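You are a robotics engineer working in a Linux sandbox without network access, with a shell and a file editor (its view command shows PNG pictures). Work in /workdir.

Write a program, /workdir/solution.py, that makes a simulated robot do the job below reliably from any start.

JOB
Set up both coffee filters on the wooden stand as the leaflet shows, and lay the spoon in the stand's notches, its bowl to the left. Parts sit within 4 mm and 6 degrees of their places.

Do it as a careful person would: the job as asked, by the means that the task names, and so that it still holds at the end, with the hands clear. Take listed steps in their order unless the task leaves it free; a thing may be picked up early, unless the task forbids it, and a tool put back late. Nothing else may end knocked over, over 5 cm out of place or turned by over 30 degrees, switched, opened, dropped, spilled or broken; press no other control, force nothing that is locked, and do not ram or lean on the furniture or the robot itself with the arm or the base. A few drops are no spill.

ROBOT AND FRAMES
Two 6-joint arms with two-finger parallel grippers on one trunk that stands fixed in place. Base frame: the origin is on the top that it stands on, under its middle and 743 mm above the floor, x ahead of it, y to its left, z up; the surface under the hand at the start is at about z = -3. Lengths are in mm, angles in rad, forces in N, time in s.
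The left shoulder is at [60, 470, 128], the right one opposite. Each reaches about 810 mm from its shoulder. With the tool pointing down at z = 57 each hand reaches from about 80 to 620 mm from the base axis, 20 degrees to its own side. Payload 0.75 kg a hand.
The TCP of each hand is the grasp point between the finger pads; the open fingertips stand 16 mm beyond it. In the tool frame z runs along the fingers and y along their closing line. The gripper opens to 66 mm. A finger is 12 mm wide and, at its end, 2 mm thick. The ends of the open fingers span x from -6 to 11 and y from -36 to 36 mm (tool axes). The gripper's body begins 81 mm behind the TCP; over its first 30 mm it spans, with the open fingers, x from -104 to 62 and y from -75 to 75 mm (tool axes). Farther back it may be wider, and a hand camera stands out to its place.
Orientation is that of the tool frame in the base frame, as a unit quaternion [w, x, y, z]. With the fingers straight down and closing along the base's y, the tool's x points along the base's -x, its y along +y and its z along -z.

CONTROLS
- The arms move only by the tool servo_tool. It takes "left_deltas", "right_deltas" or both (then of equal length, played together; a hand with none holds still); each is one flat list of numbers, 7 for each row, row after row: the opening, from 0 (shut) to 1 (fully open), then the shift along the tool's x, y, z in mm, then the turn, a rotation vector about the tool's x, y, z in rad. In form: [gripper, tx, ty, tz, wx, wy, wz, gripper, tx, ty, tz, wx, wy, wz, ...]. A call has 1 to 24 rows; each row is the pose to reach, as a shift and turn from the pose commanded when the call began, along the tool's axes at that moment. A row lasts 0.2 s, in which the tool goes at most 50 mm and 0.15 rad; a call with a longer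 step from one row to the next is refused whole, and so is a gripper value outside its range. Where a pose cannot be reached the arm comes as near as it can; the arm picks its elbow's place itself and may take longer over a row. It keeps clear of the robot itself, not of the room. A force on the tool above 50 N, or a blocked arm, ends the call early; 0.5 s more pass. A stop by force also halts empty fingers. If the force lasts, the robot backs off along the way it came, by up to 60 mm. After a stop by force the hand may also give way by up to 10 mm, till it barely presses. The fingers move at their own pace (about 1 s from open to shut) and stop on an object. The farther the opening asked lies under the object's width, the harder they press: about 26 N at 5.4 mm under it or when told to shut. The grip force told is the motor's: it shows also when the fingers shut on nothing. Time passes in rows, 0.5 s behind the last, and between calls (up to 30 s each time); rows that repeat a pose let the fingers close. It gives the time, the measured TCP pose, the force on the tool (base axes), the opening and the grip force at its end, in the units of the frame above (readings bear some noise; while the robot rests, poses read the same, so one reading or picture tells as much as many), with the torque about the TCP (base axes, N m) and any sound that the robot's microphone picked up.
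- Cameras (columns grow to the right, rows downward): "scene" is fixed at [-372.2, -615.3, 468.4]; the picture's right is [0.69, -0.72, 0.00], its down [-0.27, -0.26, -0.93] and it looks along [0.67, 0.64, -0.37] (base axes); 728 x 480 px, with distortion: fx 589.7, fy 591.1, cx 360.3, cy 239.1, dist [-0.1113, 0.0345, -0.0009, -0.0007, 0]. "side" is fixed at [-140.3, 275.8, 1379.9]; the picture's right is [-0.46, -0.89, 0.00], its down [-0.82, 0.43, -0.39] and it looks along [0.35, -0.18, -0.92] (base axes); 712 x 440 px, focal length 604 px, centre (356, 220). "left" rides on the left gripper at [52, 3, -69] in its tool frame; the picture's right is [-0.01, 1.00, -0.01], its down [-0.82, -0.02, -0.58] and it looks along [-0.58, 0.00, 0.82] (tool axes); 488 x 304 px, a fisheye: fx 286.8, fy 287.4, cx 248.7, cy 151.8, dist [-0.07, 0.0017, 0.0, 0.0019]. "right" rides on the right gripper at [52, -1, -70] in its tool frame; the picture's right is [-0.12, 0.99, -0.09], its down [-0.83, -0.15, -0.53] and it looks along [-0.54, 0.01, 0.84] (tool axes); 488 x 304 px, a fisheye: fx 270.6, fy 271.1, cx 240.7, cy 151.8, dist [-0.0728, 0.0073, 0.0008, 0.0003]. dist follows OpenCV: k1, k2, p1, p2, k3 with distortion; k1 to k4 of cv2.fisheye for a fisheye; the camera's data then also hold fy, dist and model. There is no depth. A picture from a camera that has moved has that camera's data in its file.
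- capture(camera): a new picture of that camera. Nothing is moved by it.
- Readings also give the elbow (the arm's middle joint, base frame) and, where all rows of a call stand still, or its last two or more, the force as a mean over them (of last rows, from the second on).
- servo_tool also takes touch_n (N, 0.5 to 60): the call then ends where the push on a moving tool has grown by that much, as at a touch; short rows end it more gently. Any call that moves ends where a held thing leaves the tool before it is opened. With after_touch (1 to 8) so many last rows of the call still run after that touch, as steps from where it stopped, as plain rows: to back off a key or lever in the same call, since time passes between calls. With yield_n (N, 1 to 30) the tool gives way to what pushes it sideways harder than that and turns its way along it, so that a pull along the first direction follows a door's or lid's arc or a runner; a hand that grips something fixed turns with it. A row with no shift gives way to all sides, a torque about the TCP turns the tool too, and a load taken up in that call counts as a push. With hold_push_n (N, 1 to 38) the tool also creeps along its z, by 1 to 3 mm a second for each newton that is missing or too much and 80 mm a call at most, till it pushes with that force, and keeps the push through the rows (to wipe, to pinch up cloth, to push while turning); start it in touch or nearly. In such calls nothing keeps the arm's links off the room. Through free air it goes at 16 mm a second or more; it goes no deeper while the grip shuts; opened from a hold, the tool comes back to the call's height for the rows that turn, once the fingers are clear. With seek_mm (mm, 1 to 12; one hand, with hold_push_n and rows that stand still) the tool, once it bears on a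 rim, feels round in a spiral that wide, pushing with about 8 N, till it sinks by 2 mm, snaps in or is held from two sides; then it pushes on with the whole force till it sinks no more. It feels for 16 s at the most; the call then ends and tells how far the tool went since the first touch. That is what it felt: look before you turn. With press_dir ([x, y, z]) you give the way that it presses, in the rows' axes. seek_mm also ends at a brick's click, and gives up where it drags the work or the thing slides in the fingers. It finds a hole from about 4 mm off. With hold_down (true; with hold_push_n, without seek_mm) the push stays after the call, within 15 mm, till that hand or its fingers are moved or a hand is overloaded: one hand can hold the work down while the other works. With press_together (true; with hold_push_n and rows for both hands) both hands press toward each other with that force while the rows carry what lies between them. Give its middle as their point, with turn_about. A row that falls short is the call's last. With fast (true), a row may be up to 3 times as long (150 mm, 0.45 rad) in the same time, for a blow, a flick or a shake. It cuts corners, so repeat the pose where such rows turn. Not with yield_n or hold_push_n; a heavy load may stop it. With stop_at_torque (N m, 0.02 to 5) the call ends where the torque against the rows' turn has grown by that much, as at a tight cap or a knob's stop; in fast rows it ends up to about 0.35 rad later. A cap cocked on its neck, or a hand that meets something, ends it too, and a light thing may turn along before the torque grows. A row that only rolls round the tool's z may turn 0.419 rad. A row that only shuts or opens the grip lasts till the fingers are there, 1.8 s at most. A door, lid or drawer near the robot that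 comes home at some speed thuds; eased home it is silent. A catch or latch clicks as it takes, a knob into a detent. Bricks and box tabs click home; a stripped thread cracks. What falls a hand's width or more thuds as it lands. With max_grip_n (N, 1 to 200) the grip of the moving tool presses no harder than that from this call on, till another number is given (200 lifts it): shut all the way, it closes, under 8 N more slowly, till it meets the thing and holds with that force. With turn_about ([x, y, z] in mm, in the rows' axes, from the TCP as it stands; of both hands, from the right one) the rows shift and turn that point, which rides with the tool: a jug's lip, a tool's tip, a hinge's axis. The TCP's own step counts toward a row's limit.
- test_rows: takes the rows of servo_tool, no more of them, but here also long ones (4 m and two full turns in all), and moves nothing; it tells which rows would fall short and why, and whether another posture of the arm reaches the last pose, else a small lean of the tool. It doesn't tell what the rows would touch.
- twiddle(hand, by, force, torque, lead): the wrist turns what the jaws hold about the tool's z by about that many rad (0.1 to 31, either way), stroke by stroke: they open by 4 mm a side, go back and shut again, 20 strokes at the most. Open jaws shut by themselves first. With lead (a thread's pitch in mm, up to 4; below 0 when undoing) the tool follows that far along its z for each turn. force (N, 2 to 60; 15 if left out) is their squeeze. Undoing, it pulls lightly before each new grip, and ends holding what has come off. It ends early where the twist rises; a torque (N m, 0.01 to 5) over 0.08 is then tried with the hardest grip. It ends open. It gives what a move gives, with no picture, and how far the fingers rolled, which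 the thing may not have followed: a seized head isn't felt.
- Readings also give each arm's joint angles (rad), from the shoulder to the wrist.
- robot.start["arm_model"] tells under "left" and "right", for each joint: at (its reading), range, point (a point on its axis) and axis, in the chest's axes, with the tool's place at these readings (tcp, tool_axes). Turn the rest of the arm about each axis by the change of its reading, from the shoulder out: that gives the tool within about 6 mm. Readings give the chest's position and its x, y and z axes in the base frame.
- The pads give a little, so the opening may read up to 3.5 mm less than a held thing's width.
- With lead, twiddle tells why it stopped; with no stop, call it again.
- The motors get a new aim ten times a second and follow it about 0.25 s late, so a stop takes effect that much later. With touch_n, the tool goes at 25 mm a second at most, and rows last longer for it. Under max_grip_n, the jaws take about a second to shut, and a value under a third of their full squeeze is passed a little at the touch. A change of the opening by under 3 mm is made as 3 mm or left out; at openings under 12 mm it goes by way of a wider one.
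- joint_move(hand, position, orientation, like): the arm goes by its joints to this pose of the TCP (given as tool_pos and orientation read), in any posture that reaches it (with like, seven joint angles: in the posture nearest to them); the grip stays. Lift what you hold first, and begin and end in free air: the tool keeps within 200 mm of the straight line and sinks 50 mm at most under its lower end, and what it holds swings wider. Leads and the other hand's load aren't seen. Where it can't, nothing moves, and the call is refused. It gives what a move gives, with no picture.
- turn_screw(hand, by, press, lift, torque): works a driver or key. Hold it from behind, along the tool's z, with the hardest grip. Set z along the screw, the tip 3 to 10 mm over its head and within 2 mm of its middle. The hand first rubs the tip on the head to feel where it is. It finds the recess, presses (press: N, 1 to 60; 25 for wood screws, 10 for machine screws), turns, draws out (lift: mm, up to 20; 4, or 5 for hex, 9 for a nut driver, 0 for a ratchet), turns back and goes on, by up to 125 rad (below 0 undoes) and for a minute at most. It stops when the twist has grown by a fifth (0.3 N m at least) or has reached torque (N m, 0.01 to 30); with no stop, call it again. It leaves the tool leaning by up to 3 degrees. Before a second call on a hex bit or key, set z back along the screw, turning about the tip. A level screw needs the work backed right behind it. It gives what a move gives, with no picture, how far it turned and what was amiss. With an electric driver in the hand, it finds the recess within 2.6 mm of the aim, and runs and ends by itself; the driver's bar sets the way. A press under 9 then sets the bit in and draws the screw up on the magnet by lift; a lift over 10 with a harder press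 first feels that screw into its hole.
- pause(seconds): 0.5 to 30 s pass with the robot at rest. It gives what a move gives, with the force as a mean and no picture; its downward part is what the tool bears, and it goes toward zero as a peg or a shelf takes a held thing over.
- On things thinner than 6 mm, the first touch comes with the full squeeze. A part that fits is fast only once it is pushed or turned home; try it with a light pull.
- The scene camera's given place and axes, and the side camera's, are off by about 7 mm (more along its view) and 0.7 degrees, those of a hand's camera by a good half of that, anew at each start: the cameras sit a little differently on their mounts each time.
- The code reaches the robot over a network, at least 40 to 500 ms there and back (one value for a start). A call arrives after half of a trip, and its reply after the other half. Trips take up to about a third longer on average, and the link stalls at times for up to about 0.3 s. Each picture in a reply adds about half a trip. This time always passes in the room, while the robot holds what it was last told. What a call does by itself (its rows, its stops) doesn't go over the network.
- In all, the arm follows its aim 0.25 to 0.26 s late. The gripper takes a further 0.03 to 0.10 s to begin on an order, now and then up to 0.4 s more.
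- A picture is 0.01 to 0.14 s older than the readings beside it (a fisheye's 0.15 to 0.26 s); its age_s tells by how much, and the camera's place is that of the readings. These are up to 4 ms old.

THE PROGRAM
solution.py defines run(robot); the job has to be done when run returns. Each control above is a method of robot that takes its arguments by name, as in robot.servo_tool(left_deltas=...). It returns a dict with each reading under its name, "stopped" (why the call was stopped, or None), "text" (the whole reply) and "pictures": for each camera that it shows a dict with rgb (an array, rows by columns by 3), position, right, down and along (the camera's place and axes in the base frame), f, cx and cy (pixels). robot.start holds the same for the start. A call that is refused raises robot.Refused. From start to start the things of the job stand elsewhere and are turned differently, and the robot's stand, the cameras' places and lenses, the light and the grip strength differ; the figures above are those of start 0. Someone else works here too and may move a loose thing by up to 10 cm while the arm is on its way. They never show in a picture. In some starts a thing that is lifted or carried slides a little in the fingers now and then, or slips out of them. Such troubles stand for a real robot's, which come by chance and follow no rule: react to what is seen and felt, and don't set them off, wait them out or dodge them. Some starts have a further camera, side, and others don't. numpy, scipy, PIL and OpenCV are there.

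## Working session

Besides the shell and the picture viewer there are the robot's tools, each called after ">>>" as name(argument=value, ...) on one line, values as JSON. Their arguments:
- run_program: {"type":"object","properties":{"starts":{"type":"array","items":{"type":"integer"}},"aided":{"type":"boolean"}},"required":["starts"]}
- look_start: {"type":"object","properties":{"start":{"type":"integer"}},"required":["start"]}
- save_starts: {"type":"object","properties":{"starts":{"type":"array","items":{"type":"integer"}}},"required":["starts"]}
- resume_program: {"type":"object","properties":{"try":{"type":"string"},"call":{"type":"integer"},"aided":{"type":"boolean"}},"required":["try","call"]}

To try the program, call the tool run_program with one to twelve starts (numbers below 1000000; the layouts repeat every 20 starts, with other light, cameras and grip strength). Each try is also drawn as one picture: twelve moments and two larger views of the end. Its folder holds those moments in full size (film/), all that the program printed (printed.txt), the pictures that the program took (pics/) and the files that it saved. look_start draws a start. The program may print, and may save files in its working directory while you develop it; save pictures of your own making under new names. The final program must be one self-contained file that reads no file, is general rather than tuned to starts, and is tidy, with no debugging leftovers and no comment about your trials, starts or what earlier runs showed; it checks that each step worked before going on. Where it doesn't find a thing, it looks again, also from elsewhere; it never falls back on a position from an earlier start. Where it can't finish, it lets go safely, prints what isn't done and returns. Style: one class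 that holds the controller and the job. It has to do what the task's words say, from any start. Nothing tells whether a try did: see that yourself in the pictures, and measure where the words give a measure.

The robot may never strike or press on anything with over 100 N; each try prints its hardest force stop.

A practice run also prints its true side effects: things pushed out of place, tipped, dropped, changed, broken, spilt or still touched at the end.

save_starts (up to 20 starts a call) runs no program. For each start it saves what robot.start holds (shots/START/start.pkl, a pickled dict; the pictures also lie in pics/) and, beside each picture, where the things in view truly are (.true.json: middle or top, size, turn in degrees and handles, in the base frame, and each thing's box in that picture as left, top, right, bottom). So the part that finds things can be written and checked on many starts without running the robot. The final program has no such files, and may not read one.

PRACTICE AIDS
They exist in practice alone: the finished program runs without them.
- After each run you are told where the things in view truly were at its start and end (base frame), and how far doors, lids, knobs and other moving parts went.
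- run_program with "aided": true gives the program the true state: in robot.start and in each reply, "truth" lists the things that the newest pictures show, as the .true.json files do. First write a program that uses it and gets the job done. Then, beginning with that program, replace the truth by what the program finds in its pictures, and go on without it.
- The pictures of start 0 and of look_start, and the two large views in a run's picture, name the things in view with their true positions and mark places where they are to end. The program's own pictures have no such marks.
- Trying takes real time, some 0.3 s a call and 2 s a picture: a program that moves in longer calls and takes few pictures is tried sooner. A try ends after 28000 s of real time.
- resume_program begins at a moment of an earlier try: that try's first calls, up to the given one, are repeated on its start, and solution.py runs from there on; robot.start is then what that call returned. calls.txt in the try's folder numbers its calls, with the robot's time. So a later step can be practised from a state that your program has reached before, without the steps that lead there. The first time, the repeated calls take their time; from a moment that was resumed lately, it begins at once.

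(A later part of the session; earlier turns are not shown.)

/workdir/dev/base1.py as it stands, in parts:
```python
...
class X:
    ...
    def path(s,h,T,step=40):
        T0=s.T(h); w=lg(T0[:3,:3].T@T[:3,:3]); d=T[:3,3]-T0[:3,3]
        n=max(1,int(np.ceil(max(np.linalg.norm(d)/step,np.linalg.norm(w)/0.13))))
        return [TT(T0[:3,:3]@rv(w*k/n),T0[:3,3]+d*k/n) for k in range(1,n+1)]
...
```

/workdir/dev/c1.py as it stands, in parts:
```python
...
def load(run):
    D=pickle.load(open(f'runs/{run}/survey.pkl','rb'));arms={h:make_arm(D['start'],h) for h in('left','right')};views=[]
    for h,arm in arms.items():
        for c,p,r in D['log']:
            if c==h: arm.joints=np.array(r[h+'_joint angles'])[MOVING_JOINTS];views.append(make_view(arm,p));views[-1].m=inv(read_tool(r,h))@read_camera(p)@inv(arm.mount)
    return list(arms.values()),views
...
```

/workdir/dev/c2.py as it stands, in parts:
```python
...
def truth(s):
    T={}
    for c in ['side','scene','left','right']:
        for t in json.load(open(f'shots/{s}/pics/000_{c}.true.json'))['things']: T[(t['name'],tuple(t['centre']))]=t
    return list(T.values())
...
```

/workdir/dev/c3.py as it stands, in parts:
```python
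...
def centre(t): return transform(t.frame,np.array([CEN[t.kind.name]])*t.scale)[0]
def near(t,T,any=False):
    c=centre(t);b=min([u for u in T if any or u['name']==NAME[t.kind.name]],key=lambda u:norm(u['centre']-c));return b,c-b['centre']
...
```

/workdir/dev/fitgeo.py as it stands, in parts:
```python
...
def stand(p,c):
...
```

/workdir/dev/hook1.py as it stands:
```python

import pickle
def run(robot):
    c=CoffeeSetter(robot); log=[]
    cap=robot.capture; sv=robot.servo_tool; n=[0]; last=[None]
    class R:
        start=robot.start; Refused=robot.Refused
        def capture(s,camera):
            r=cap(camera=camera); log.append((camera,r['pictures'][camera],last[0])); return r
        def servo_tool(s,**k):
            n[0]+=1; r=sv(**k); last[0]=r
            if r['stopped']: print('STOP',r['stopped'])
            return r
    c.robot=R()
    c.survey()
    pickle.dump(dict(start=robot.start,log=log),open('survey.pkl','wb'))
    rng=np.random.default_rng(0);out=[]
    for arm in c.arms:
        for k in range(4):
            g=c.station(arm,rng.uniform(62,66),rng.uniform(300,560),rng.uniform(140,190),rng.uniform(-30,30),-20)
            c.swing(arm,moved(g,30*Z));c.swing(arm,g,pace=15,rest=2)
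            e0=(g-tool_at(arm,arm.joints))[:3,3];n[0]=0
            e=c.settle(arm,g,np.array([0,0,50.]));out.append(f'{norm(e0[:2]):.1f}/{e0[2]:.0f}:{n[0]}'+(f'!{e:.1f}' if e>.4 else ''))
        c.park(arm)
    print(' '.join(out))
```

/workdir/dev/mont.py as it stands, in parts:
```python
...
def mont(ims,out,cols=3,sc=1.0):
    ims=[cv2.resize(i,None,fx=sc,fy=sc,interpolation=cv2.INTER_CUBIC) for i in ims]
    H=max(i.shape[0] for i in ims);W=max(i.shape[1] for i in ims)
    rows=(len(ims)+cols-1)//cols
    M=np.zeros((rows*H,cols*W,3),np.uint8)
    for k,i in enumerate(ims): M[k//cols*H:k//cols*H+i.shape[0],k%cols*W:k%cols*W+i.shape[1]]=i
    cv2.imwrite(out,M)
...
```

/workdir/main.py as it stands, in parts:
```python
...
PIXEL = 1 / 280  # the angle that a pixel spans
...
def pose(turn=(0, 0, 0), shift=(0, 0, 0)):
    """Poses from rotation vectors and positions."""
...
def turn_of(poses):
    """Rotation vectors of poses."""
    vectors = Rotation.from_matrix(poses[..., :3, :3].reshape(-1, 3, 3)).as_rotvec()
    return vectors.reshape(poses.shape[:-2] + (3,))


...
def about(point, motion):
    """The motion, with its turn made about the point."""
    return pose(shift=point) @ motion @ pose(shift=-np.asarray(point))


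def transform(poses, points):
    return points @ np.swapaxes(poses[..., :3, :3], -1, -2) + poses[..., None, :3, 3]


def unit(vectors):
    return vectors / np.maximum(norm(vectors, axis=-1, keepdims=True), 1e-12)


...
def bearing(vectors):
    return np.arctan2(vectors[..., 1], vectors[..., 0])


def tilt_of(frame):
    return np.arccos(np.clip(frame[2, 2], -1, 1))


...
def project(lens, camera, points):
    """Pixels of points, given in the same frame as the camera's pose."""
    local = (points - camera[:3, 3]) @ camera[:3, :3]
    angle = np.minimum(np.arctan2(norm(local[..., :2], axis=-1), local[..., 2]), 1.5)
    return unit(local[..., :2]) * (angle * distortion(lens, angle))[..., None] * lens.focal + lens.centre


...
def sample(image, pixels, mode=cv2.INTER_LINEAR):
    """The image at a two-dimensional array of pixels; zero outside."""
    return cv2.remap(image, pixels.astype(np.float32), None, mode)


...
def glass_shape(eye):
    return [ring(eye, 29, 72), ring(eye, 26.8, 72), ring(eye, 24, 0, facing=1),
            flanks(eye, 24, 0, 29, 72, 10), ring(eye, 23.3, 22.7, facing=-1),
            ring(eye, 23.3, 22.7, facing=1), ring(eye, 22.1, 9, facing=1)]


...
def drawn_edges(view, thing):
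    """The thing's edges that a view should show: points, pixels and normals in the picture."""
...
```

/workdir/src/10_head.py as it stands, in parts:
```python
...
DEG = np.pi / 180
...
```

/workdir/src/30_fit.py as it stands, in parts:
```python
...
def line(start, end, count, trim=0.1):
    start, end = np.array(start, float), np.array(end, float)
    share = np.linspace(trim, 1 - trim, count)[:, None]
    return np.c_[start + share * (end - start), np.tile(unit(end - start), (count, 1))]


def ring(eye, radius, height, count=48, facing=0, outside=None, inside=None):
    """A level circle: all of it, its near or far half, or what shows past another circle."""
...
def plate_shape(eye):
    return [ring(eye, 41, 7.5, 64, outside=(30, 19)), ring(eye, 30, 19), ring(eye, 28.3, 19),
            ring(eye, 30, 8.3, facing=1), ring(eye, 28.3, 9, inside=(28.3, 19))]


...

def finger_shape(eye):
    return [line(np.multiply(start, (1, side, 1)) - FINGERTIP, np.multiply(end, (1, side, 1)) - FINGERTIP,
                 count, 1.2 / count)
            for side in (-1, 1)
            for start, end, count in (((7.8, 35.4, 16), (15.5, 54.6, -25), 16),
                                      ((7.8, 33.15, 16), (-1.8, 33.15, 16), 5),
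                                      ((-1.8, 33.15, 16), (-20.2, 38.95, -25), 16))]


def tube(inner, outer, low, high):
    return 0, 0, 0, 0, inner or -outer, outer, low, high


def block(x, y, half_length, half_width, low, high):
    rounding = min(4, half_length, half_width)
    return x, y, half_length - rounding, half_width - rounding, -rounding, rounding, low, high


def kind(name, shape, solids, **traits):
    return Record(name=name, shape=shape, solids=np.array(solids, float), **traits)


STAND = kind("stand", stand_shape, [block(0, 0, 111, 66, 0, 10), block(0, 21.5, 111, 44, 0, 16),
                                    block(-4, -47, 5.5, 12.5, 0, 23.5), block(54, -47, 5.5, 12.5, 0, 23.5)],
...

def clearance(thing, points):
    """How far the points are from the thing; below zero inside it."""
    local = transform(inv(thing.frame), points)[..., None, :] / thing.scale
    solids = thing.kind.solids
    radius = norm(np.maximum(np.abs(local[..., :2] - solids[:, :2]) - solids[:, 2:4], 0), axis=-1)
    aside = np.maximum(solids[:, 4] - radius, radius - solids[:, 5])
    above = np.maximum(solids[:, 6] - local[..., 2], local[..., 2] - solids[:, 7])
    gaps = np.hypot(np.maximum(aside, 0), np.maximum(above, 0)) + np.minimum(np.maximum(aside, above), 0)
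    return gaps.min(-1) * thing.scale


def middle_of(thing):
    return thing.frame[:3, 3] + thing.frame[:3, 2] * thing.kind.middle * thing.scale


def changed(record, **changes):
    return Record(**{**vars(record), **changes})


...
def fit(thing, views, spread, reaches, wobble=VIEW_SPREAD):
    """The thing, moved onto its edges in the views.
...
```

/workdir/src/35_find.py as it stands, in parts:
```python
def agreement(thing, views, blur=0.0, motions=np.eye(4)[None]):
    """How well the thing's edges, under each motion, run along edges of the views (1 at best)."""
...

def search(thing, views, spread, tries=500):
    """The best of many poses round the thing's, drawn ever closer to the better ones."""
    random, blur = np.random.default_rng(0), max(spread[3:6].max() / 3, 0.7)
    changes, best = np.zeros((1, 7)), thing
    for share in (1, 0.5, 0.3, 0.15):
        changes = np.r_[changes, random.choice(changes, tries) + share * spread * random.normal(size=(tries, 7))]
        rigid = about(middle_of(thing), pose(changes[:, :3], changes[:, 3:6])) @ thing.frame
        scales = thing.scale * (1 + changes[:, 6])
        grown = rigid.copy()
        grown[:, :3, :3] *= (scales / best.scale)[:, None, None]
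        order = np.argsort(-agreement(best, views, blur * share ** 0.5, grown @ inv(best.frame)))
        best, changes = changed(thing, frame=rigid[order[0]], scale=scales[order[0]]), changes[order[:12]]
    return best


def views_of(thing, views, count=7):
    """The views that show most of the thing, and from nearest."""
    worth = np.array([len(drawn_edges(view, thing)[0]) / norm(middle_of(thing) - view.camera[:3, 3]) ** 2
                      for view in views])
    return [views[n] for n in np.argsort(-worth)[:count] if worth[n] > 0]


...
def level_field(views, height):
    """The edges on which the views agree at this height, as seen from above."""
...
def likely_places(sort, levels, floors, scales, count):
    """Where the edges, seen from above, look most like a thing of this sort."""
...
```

```bash
cd /workdir
cat >> src/35_find.py <<'EOF'


def doubt(tilt=0.0, yaw=0.0, aside=0.0, height=0.0, size=0.0):
    """How far a thing may be off, in degrees, mm and as a share of its size."""
    return np.array([tilt * DEG, tilt * DEG, yaw * DEG, aside, aside, height, size]) + 1e-6


def pin_down(thing, views, spread):
    """The thing where the views show it near its supposed place, with how like itself it looks there."""
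    views = views_of(thing, views)
    if not views:
        return changed(thing, likeness=0.0)
    found = fit(search(thing, views, spread), views, spread, (3, 2.5, 2, 1.5, 1.2))
    return changed(found, likeness=agreement(found, views)[0] / thing.kind.clarity)


def find_stand(views, levels):
    places = likely_places(STAND, levels, [4], [0.95, 1, 1.05], 3)
    found = [pin_down(changed(place, frame=place.frame @ pose(turn * Z)), views, doubt(0.5, 2, 3, 4, 0.02))
             for place in places for turn in (0, np.pi)]
    return [stand for stand in [max(found, key=lambda stand: stand.likeness)] if stand.likeness > LIKE]


def find_parts(sort, views, levels, stand, known):
    """The things of a sort that the views show apart from the known things, the likeliest first."""
    floors = stand.frame[2, 3] + np.array([-9, 0, 14] if sort.round else [0, 13])
    spread = doubt(11, 0, 5, 4) if sort.round else doubt(2, 3, 3, 3)

    def is_new(thing, others):
        return all(norm((middle_of(thing) - middle_of(other))[:2]) > 35 for other in others)

    found = [pin_down(place, views, spread) for place in likely_places(sort, levels, floors, [stand.scale], 10 if sort.round else 3)
             if is_new(place, known)]
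    parts = []
    for part in sorted(found, key=lambda part: -part.likeness):
        if part.likeness > LIKE and is_new(part, known + parts):
            parts.append(part)
    return parts


def find_leaflet(views, points, stand):
    """The leaflet's face: the plane of the printed features, then its outline."""
    table = stand.frame[2, 3] - BOARD
    points = points[(points[:, 0] > stand.frame[0, 3] + 70) & (points[:, 2] > table + 15) & (points[:, 2] < 280)]
    rows, weights = np.c_[np.ones(len(points)), points[:, 1], points[:, 2] - table], np.ones(len(points))
    for tolerance in np.geomspace(40, 3, 12):
        plane = np.linalg.lstsq(rows * weights[:, None], points[:, 0] * weights, rcond=None)[0]
        weights = 1 / (1 + ((rows @ plane - points[:, 0]) / tolerance) ** 2)
    middle = np.percentile(points[weights > 0.5, 1], [5, 95]).mean()
    along = unit(np.array([plane[1], 1, 0]))
    frame = pose(bearing(-along) * Z, (plane[0] + plane[1] * middle, middle, table)) @ pose(-np.arctan(plane[2]) * X)
    leaflet = Record(kind=LEAFLET, frame=frame, scale=1.0)
    shifts = pose(shift=np.arange(-80, 81, 2)[:, None] * along)
    find_leaflet.info = agreement(leaflet, views, 2, shifts), np.arctan(plane[2]) / DEG, (weights > .5).mean()  #DEV
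    return changed(leaflet, frame=shifts[agreement(leaflet, views, 2, shifts).argmax()] @ frame)
EOF
python3 - <<'EOF'
s=open('src/30_fit.py').read()
s=s.replace('''def finger_shape(eye):''','''def leaflet_shape(eye):
    return [line((side, 0, 0), (side, 0, 300), 40, 0.03) for side in (-210, 210)]


def finger_shape(eye):''')
a=s.index('STAND = kind(');b=s.index('def clearance')
s=s[:a]+'''# middle: height of most edges; clarity: usual agreement of its edges with a picture;
# grip: where the fingertips hold it; width: how wide it is there; gape: opening to take it;
# rests: its height over the part beneath; sink: how deep it goes into that part.
STAND = kind("stand", stand_shape,
             [block(0, 0, 111, 66, 0, 10), block(0, 21.5, 111, 44, 0, 16),
              block(-4, -47, 5, 12, 0, 23.5), block(54, -47, 5, 12, 0, 23.5)],
             round=False, middle=10, clarity=0.78, grip=(-4, -47, 12), width=24, gape=34, sink=0)
GLASS = kind("glass", glass_shape, [tube(0, 26, 0, 25), tube(23.5, 27.5, 25, 50), tube(25.5, 29, 50, 72)],
             round=True, middle=45, clarity=0.5, grip=(0, 0, 58), width=56, gape=72, rests=0, sink=6)
PLATE = kind("plate", plate_shape, [tube(0, 25, 0, 9), tube(0, 41, 6, 8.5), tube(28.3, 30, 8, 19)],
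             round=True, middle=12, clarity=0.72, grip=(0, 29.2, 11.5), width=1.7, gape=24, rests=66, sink=6)
CUP = kind("cup", cup_shape, [tube(0, 26.5, 0, 19), tube(24.8, 27, 0, 56)],
           round=True, middle=45, clarity=0.73, grip=(0, 0, 42), width=53, gape=72, rests=9, sink=10)
DISC = kind("press disc", disc_shape, [tube(0, 22.5, 0, 2), tube(0, 3, 0, 19), tube(0, 6, 19, 32)],
            round=True, middle=5, clarity=0.82, grip=(0, 0, 22.5), width=12, gape=32, rests=19, sink=37)
LID = kind("lid", lid_shape, [tube(0, 23, 0, 12), tube(0, 29.5, 6, 10), tube(0, 8, 12, 25)],
           round=True, middle=10, clarity=0.87, grip=(0, 0, 16), width=16, gape=36, rests=50, sink=6)
SPOON = kind("spoon", spoon_shape,
             [block(0, 0, 40, 5, 0, 10), block(-52, 0, 14, 2, 4, 8), block(-80, 0, 15, 10, 3, 8)],
             round=False, middle=5, clarity=0.75, grip=(-8, 0, 2.5), width=10, gape=28, sink=6)
LEAFLET = kind("leaflet", leaflet_shape, [block(0, 60, 212, 66, -20, 310)])
STACK = [GLASS, PLATE, CUP, DISC, LID]


'''+s[b:]
open('src/30_fit.py','w').write(s)
s=open('src/10_head.py').read()
s+="BOARD = 9.5  # thickness of the board under the stand\nLIKE = 0.72  # least likeness at which a thing counts as seen\n"
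open('src/10_head.py','w').write(s)
s=open('src/40_cal.py').read()
s=s.replace("doubt","looseness")
open('src/40_cal.py','w').write(s)
EOF
./mk dev/hook1.py
cat > dev/c4.py <<'EOF'
from c3 import *
def align(things,T):
    A=np.array([centre(t) for t in things]);B=np.array([near(t,T)[0]['centre'] for t in things]);R=Rotation.align_vectors(B-B.mean(0),A-A.mean(0))[0]
    return pose(R.as_rotvec(),B.mean(0)-R.apply(A.mean(0))),R.apply(A-A.mean(0))+B.mean(0)-B
if __name__=='__main__':
  for s in map(int,sys.argv[1:]):
    arms,views,P=pickle.load(open(f'tmp/009_start{s}.pkl','rb'));T=truth(s);t0=time.time()
    levels=cache(lambda h:level_field(views,h));st,=find_stand(views,levels);K=[];o=''
    for k in(PLATE,LID,CUP,DISC,SPOON,GLASS):
        f=find_parts(k,views,levels,st,K);K+=f[:1+k.round];o+=f' {k.name[:2]}:'+','.join(f'{t.likeness:.2f}' for t in f)
    M,e=align(K+[st],T);lf=find_leaflet(views,P,st);lt=[t for t in T if t['name']=='coffee set leaflet'][0];sc,ln,inl=find_leaflet.info
    print(s,f'{time.time()-t0:.0f}s',o,'rms',e.std(0),'max',abs(e).max().round(1),'rot',turn_of(M)/DEG,'leaf',(inv(pose(lt['yaw']*DEG*Z,lt['centre']))@M@lf.frame)[:3,3].round(),f'{ln:.0f} {inl:.2f} {sc.max():.2f} {sc.argmax()*2-80}')
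    pickle.dump((arms,K,st,lf),open(f'tmp/things{s}.pkl','wb'))
EOF
(python3 dev/c4.py 0 1 3 4 & python3 dev/c4.py 7 8 10 12; wait)
```

```text
7 22s  pl:1.14,1.04,0.81 li:1.03,0.97 cu:1.05,1.00 pr:0.98,0.96 sp:1.00,0.75 gl:1.07,1.07,0.79 rms [0.39 0.35 1.34] max 3.0 rot [0.04 0.06 0.72] leaf [   0.  -99. -132.] 30 0.93 0.72 -10
8 20s  pl:1.00,0.72 li:0.92 cu:0.99,0.92,0.77,0.73 pr:0.85,0.74 sp:0.90 gl:1.08,0.93 rms [28.55 30.41  3.85] max 95.9 rot [ 0.43 -1.2  -1.05] leaf [  -5.  -89. -126.] 30 0.91 0.76 4
10 18s  pl:0.99,0.89,0.86 li:1.06,0.92 cu:0.99,0.98,0.85,0.81 pr:0.98,0.82 sp:0.97 gl:1.05,0.84,0.73 rms [0.54 0.64 1.22] max 2.6 rot [-0.09  0.03  0.2 ] leaf [   0. -100. -133.] 30 0.91 0.67 -12
12 20s  pl:1.02,0.81,0.75 li:1.00,0.97 cu:1.02,1.02 pr:1.04,0.98 sp:0.97 gl:1.17,1.16 rms [0.44 0.33 1.04] max 1.8 rot [-0.07 -0.49  0.1 ] leaf [  -1.  -99. -131.] 30 0.87 0.70 0
0 22s  pl:1.13,1.08,0.79 li:1.07,1.02 cu:0.98,0.98 pr:1.03,0.94 sp:1.02,0.75 gl:1.02,0.95 rms [0.41 0.55 0.92] max 1.6 rot [ 0.06  0.16 -0.2 ] leaf [  -0.  -99. -132.] 30 0.97 0.72 -2
1 20s  pl:0.89,0.87 li:0.93,0.93 cu:1.01,0.87 pr:0.95,0.83 sp:0.88 gl:1.12,0.97 rms [0.52 0.43 1.56] max 3.3 rot [ 0.02 -0.54 -0.15] leaf [   1.  -98. -130.] 30 0.93 0.64 -44
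3 20s  pl:1.06,0.87,0.79,0.73 li:1.03,0.99 cu:1.01,0.97 pr:1.03,1.00 sp:1.01,0.75 gl:1.11,0.88 rms [0.48 0.4  1.17] max 2.8 rot [-0.18 -0.24 -0.5 ] leaf [   0.  -99. -132.] 30 0.93 0.76 -4
4 20s  pl:1.05,1.01,0.81 li:1.06,0.98 cu:1.00,0.99 pr:0.89,0.89 sp:0.81 gl:1.29,1.23 rms [0.41 0.34 1.55] max 3.5 rot [ 0.01 -0.49  0.13] leaf [  -0.  -99. -131.] 30 0.93 0.65 -14
```

```bash
cd /workdir && cat > dev/show.py <<'EOF'
from c4 import *
def crop(v,t,size=230,span=60,draw=True):
    m=middle_of(t);c=project(v.lens,v.camera,m[None])[0];z=size/2/(span/PIXEL/norm(m-v.camera[:3,3]));M=np.array([[-z,0,size/2+z*c[0]],[0,-z,size/2+z*c[1]]])
    im=cv2.warpAffine(v.rgb[:,:,::-1].copy(),M,(size,size),flags=cv2.INTER_CUBIC)
    if draw:
        for u in drawn_edges(v,t)[1]@M[:,:2].T+M[:,2]: cv2.circle(im,tuple(np.round(u).astype(int)),0 if size<300 else 1,(0,0,255),-1)
    return im
EOF
cat > tmp/a.py <<'EOF'
import sys;sys.path.insert(0,'dev')
from show import *
for s in(0,1,3,4,7,12):
    arms,K,st,lf=pickle.load(open(f'tmp/things{s}.pkl','rb'));M,e=align(K+[st],truth(s));print(s,' '.join(f'{t.kind.name[:2]}({t.frame[0,3]:.0f},{t.frame[1,3]:.0f}){z:+.1f}' for t,z in sorted(zip(K+[st],e[:,2]),key=lambda a:a[0].frame[1,3])))
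arms,views,P=pickle.load(open(f'tmp/009_start8.pkl','rb'));_,K,st,lf=pickle.load(open(f'tmp/things8.pkl','rb'));T=truth(8);ims=[]
for t in K: print(t.kind.name,centre(t).round(),near(t,T)[1].round(),round(t.likeness,2),end='; ')
for t in T:
    for k in (PLATE,LID):
        if t['name']==NAME[k.name]:
            u=Record(kind=k,frame=pose(shift=np.array(t['centre'])-CEN[k.name]),scale=st.scale);u=pin_down(u,views,doubt(11,0,5,4));print('\n',t['centre'],t['tilt'],round(u.likeness,2),round(tilt_of(u.frame)/DEG),end='');ims+=([crop(v,u) for v in views_of(u,views)]+[np.zeros((9,9,3))]*7)[:7]
mont(ims,'tmp/m.png',7)
EOF
python3 tmp/a.py
```

```text
0 pl(189,-355)-1.3 gl(517,-278)+1.1 pr(128,-248)+0.5 cu(217,-234)-0.8 li(98,-158)+0.2 sp(199,-18)+1.1 st(317,7)+0.4 li(218,147)+0.0 pl(373,207)-1.6 cu(303,313)-1.1 gl(145,313)+0.9 pr(434,421)+0.5
1 pl(436,-396)+0.2 gl(317,-324)+0.1 li(126,-280)-0.5 cu(365,-248)-2.1 st(332,-71)+1.2 sp(212,-44)+0.6 pr(269,97)+3.3 pr(2,99)+1.2 cu(124,141)-2.5 li(279,169)-1.0 gl(396,169)+0.9 pl(334,278)-1.6
3 pr(333,-395)+2.8 gl(216,-366)-0.5 li(204,-270)-1.2 pl(431,-185)-0.9 cu(266,-146)-1.0 st(381,-6)-0.1 sp(256,18)+0.8 li(196,101)-1.1 cu(367,169)-0.6 gl(440,179)+0.6 pl(473,299)-0.5 pr(184,327)+1.7
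4 pl(222,-329)-0.5 li(57,-318)-1.1 pr(35,-219)+0.6 gl(250,-199)+0.4 cu(132,-186)-2.4 sp(107,-31)+3.5 st(238,-31)+1.1 pr(82,139)+1.6 gl(188,206)+0.3 li(33,246)-1.6 cu(274,270)-0.5 pl(202,361)-1.3
7 gl(510,-326)+0.7 li(315,-320)+0.4 cu(218,-319)-1.0 pl(163,-175)-3.0 pr(174,-32)+1.3 st(372,-2)+0.6 sp(248,50)+0.6 pr(135,110)+2.4 gl(371,269)+0.2 pl(476,282)-1.0 li(232,305)+0.1 cu(266,393)-1.3
12 gl(312,-269)-0.1 cu(446,-259)-0.3 pl(216,-144)-0.9 li(389,-139)-1.0 pr(222,-8)+1.8 st(395,76)+0.7 sp(270,156)+1.2 gl(104,240)-1.1 cu(381,315)-0.5 pr(299,317)+1.8 li(232,411)-1.0 pl(404,497)-0.6
plate [388. 353.   9.] [ 8. -1. -2.] 1.0; plate [286. 246.   0.] [ -94. -108.  -11.] 0.72; lid [ 302. -124.   14.] [ 6. -1. -0.] 0.92; cup [ 175. -101.   19.] [ 6. -1.  0.] 0.99; cup [184. 375.  25.] [ 7. -1.  1.] 0.92; press disc [203. 459.   9.] [ 8. -1.  2.] 0.85; press disc [ 469. -170.   18.] [ 5. -2.  1.] 0.74; spoon [277.  72.  21.] [ 7. -1.  2.] 0.9; glass [ 404. -346.   28.] [ 5. -2.  1.] 1.08; glass [417. 258.  37.] [ 6. -2.  0.] 0.93; 
 [380.0, 354.0, 11.0] 0 1.0 1
 [279.0, 248.0, 14.0] 0 0.97 1
 [509.0, -260.0, 8.0] 20 0.62 8
 [296.0, -123.0, 14.0] 0 0.92 0
```

View /workdir/tmp/m.png

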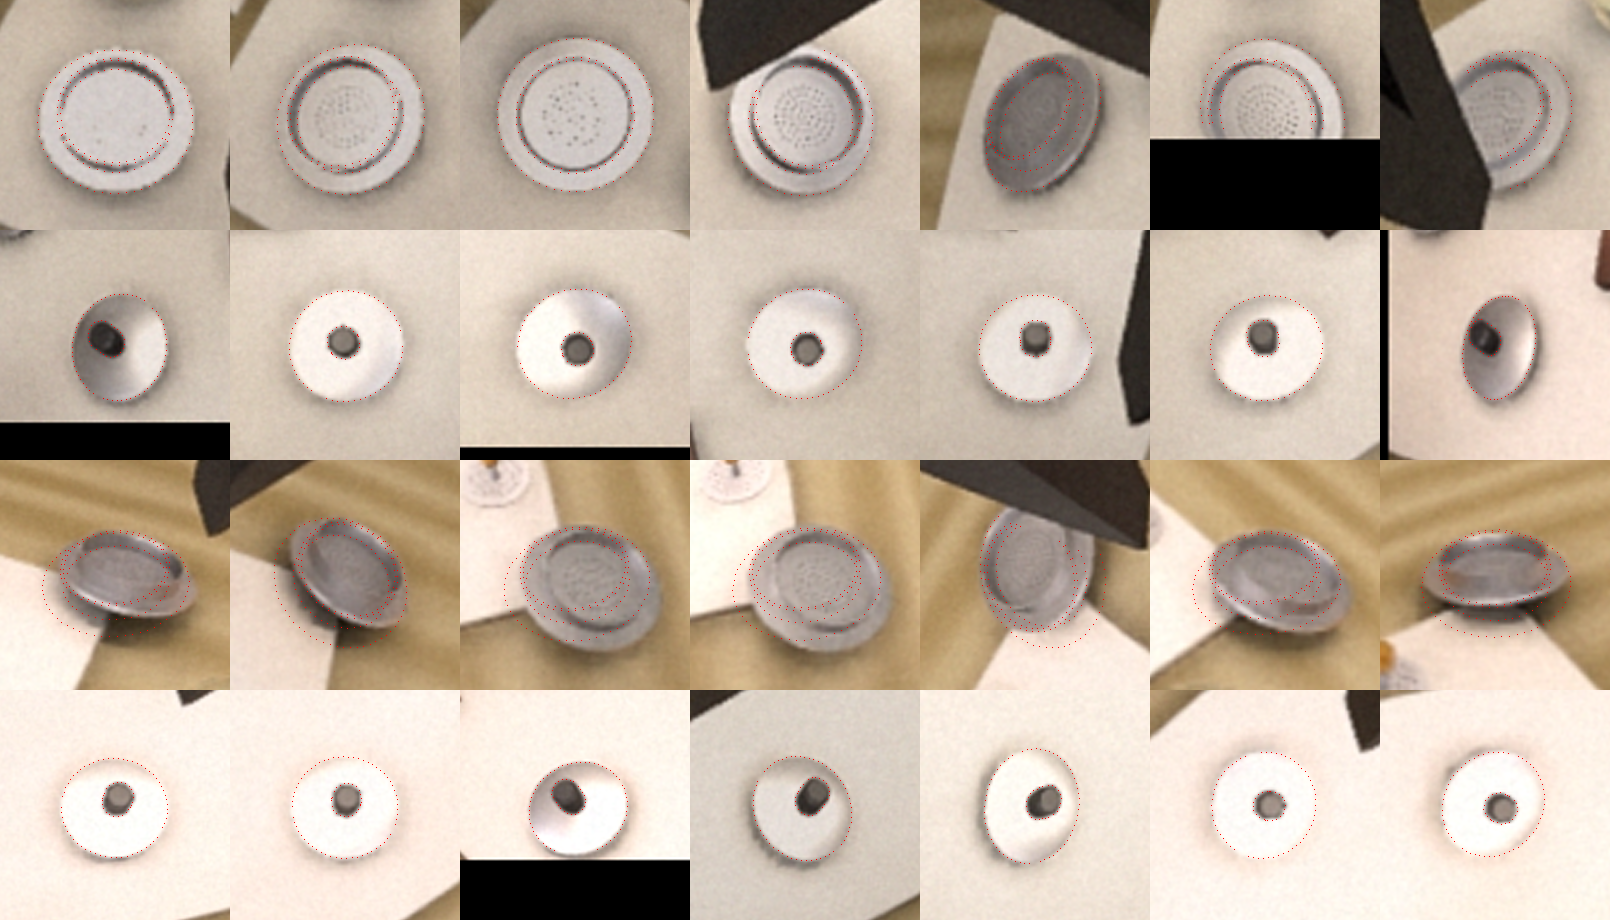

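```bash
cd /workdir && python3 - <<'EOF'
s=open('src/30_fit.py').read()
s=s.replace('''    return [ring(eye, 41, 7.5, 64, outside=(30, 19)), ring(eye, 30, 19), ring(eye, 28.3, 19),
            ring(eye, 30, 8.3, facing=1), ring(eye, 28.3, 9, inside=(28.3, 19))]''','''    return [ring(eye, 41, 7.5, 96, outside=(30, 19)), ring(eye, 30, 19, 28), ring(eye, 28.3, 19, 28),
            ring(eye, 30, 8.3, 28, facing=1), ring(eye, 28.3, 9, 28, inside=(28.3, 19))]''').replace('clarity=0.72','clarity=0.78')
open('src/30_fit.py','w').write(s)
s=open('src/35_find.py').read()
a=s.index('def pin_down');b=s.index('def find_leaflet')
s=s[:a]+'''def pin_down(guesses, views, spread):
    """The thing where the views show it near one of the guesses, with how like itself it looks."""
    best, views = changed(guesses[0], likeness=0.0), views_of(guesses[0], views)
    for guess in guesses if views else ():
        found = fit(search(guess, views, spread), views, spread, (3, 2.5, 2, 1.5, 1.2))
        found.likeness = agreement(found, views)[0] / found.kind.clarity
        best = found if found.likeness > best.likeness else best
    return best


def tilts(thing, angle):
    """The thing as it stands, and leaning to six sides."""
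    turns = [angle * DEG * (np.cos(way) * X + np.sin(way) * Y) for way in np.arange(6) * 60 * DEG]
    return [thing] + [changed(thing, frame=frame) for frame in about(middle_of(thing), pose(turns)) @ thing.frame]


def find_stand(views, levels):
    found = [pin_down([place, changed(place, frame=place.frame @ pose(np.pi * Z))], views, doubt(0.5, 2, 3, 4, 0.02))
             for place in likely_places(STAND, levels, [4], [0.95, 1, 1.05], 3)]
    return max(found, key=lambda stand: stand.likeness)


def find_parts(wanted, views, levels, stand, known):
    """Parts of the wanted sorts that the views show, apart from the known things."""
    def is_new(thing, others):
        return all(norm((middle_of(thing) - middle_of(other))[:2]) > 35 for other in others)

    def is_missing(sort, others):
        return sum(other.kind is sort for other in others) < sum(other is sort for other in wanted)

    places, found, parts = [], [], []
    for sort in (sort for sort in STACK + [SPOON] if is_missing(sort, [])):
        floors = stand.frame[2, 3] + np.array([-9, 0, 14] if sort.round else [0, 13])
        places += enumerate(likely_places(sort, levels, floors, [stand.scale], 14 if sort.round else 3))
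    # A glass's faint edges fit other round things too, so glasses are looked for last.
    for _, place in sorted(places, key=lambda entry: (entry[1].kind is GLASS, entry[0])):
        sure = [part for part in found if part.likeness > 0.92]
        if is_new(place, known + sure) and (is_missing(place.kind, sure) or place.kind is GLASS):
            found.append(pin_down(tilts(place, 17), views, doubt(5, 0, 4, 4)) if place.kind.round
                         else pin_down([place], views, doubt(2, 3, 3, 3)))
    find_parts.info = found  #DEV
    for part in sorted(found, key=lambda part: -part.likeness * (0.72 if part.kind is GLASS else 1)):
        if part.likeness > LIKE and is_new(part, known + parts) and is_missing(part.kind, parts):
            parts.append(part)
    return parts


'''+s[b:]
s=s.replace('tries=500','tries=200')
open('src/35_find.py','w').write(s)
s=open('dev/c4.py').read()
a=s.index('    levels=cache');b=s.index('    M,e=align')
s=s[:a]+'''    levels=cache(lambda h:level_field(views,h));st=find_stand(views,levels);K=find_parts(STACK*2+[SPOON],views,levels,st,[]);o=f'n{len(K)}/{len(find_parts.info)} st{st.likeness:.2f}'
    for k in STACK+[SPOON]: o+=f' {k.name[:2]}:'+','.join(f'{t.likeness*100:.0f}'+('' if any(t is u for u in K) else 'x') for t in find_parts.info if t.kind is k and t.likeness>.6)
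'''+s[b:]
s=s[:s.index("'rot',")]+"'dtilt',max(abs(tilt_of(t.frame)/DEG-near(t,T)[0]['tilt']) for t in K if t.kind.round).round(1),'scale',round(st.scale*220-near(st,T)[0]['size'][0],1))\n"+s[s.index("    pickle.dump"):]
open('dev/c4.py','w').write(s)
EOF
./mk dev/hook1.py;export OMP_NUM_THREADS=1;(python3 dev/c4.py 0 1 3 4 & python3 dev/c4.py 7 8 10 12; wait)
```

```text
7 25s n11/16 st1.02 gl:107,107,80x pl:102,108 cu:105,100 pr:99,60x,97 li:103,98 sp:100 rms [0.42 0.37 1.2 ] max 2.7 dtilt 1.3 scale -0.6
8 40s n11/37 st1.05 gl:109,93,69x pl:93,85 cu:99,62x,92 pr:86,65x,74 li:98,92 sp:90,62x rms [0.48 0.28 0.98] max 2.1 dtilt 2.3 scale -0.6
10 35s n11/33 st0.96 gl:105,84x,62x,72x,93,60x pl:96,92 cu:98,99 pr:98,83,62x li:106,92 sp:96 rms [13.46 45.03  1.98] max 148.7 dtilt 31.6 scale -0.2
12 34s n11/27 st0.99 gl:116,117,68x pl:99,84 cu:103,102 pr:98,61x,64x,105 li:100,97 sp:96 rms [0.42 0.32 1.1 ] max 1.9 dtilt 1.0 scale -1.5
0 29s n11/21 st0.99 gl:95,103,65x,78x pl:106,100 cu:98,98 pr:103,65x,69x,94 li:108,102 sp:102 rms [0.41 0.59 0.85] max 1.6 dtilt 2.2 scale 0.1
1 51s n11/50 st1.01 gl:112,88x,97,66x,62x,60x pl:88,88 cu:103,88,62x pr:83,95 li:93,93 sp:88,71x,65x rms [0.46 0.4  1.43] max 3.1 dtilt 2.1 scale -0.3
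3 32s n11/24 st1.05 gl:89,111,71x pl:94,86 cu:100,98 pr:103,65x,100 li:99,103 sp:101 rms [0.7  0.4  1.35] max 3.1 dtilt 1.9 scale -0.4
4 31s n11/27 st1.01 gl:130,123,72x pl:102,98 cu:101,99 pr:89,90 li:106,98 sp:81,66x rms [0.38 0.36 1.41] max 3.2 dtilt 1.2 scale -0.9
```

```bash
cd /workdir && cat > tmp/a.py <<'EOF'
import sys;sys.path.insert(0,'dev')
from show import *
ims=[]
for s in(10,1,7,8):
    arms,views,P=pickle.load(open(f'tmp/009_start{s}.pkl','rb'));_,K,st,lf=pickle.load(open(f'tmp/things{s}.pkl','rb'));T=truth(s)
    find_parts([GLASS]*2,views,cache(lambda h:level_field(views,h)),st,[t for t in K if t.kind.name!='glass'])
    for t in find_parts.info:
        if t.likeness>.78:
            vs=views_of(t,views);g=[agreement(changed(t,kind=changed(GLASS,shape=lambda e,k=k:[np.vstack([glass_shape(e)[k]]*3+[[0,0,1e4,1,0,0]])])),vs)[0] for k in range(7)]
            col=np.median([sample(v.rgb,project(v.lens,v.camera,transform(t.frame,np.array([[0,0,22.]])))[None])[0,0] for v in vs],0)
            print(s,centre(t).round(),f'{t.likeness:.2f} t{tilt_of(t.frame)/DEG:.0f} e{norm(near(t,T)[1]):.0f}',np.array(g),col)
            if s in(10,1): ims+=[crop(v,t,draw=i%2) for i,v in enumerate(vs[:4])]
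mont(ims,'tmp/m.png',8)
EOF
python3 tmp/a.py
```

```text
10 [320. 272.  39.] 1.05 t0 e6 [0.48 0.49 0.64 0.56 0.73 0.59 0.26] [244. 224. 197.]
10 [ 503. -242.   38.] 0.84 t1 e6 [0.27 0.28 0.35 0.42 0.83 0.82 0.19] [248. 243. 222.]
10 [537. -69.  40.] 0.93 t32 e177 [0.56 0.59 0.43 0.42 0.21 0.27 0.53] [84. 73. 70.]
1 [ 318. -324.   32.] 1.12 t1 e4 [0.6  0.6  0.59 0.55 0.7  0.48 0.3 ] [217. 218. 182.]
1 [396. 169.  31.] 0.97 t1 e3 [0.45 0.44 0.47 0.44 0.67 0.65 0.34] [213. 203. 170.]
7 [ 510. -326.   30.] 1.07 t0 e6 [0.45 0.41 0.6  0.53 0.76 0.67 0.5 ] [203. 206. 164.]
7 [371. 269.  39.] 1.07 t0 e9 [0.54 0.52 0.6  0.56 0.72 0.52 0.24] [225. 190. 162.]
7 [11. -0. 57.] 0.80 t10 e446 [0.5  0.43 0.44 0.19 0.01 0.43 0.56] [37. 34. 33.]
8 [ 404. -346.   27.] 1.09 t1 e5 [0.41 0.49 0.63 0.57 0.83 0.68 0.4 ] [254. 246. 201.]
8 [417. 258.  37.] 0.93 t0 e7 [0.36 0.42 0.5  0.49 0.67 0.65 0.33] [210. 196. 154.]
```

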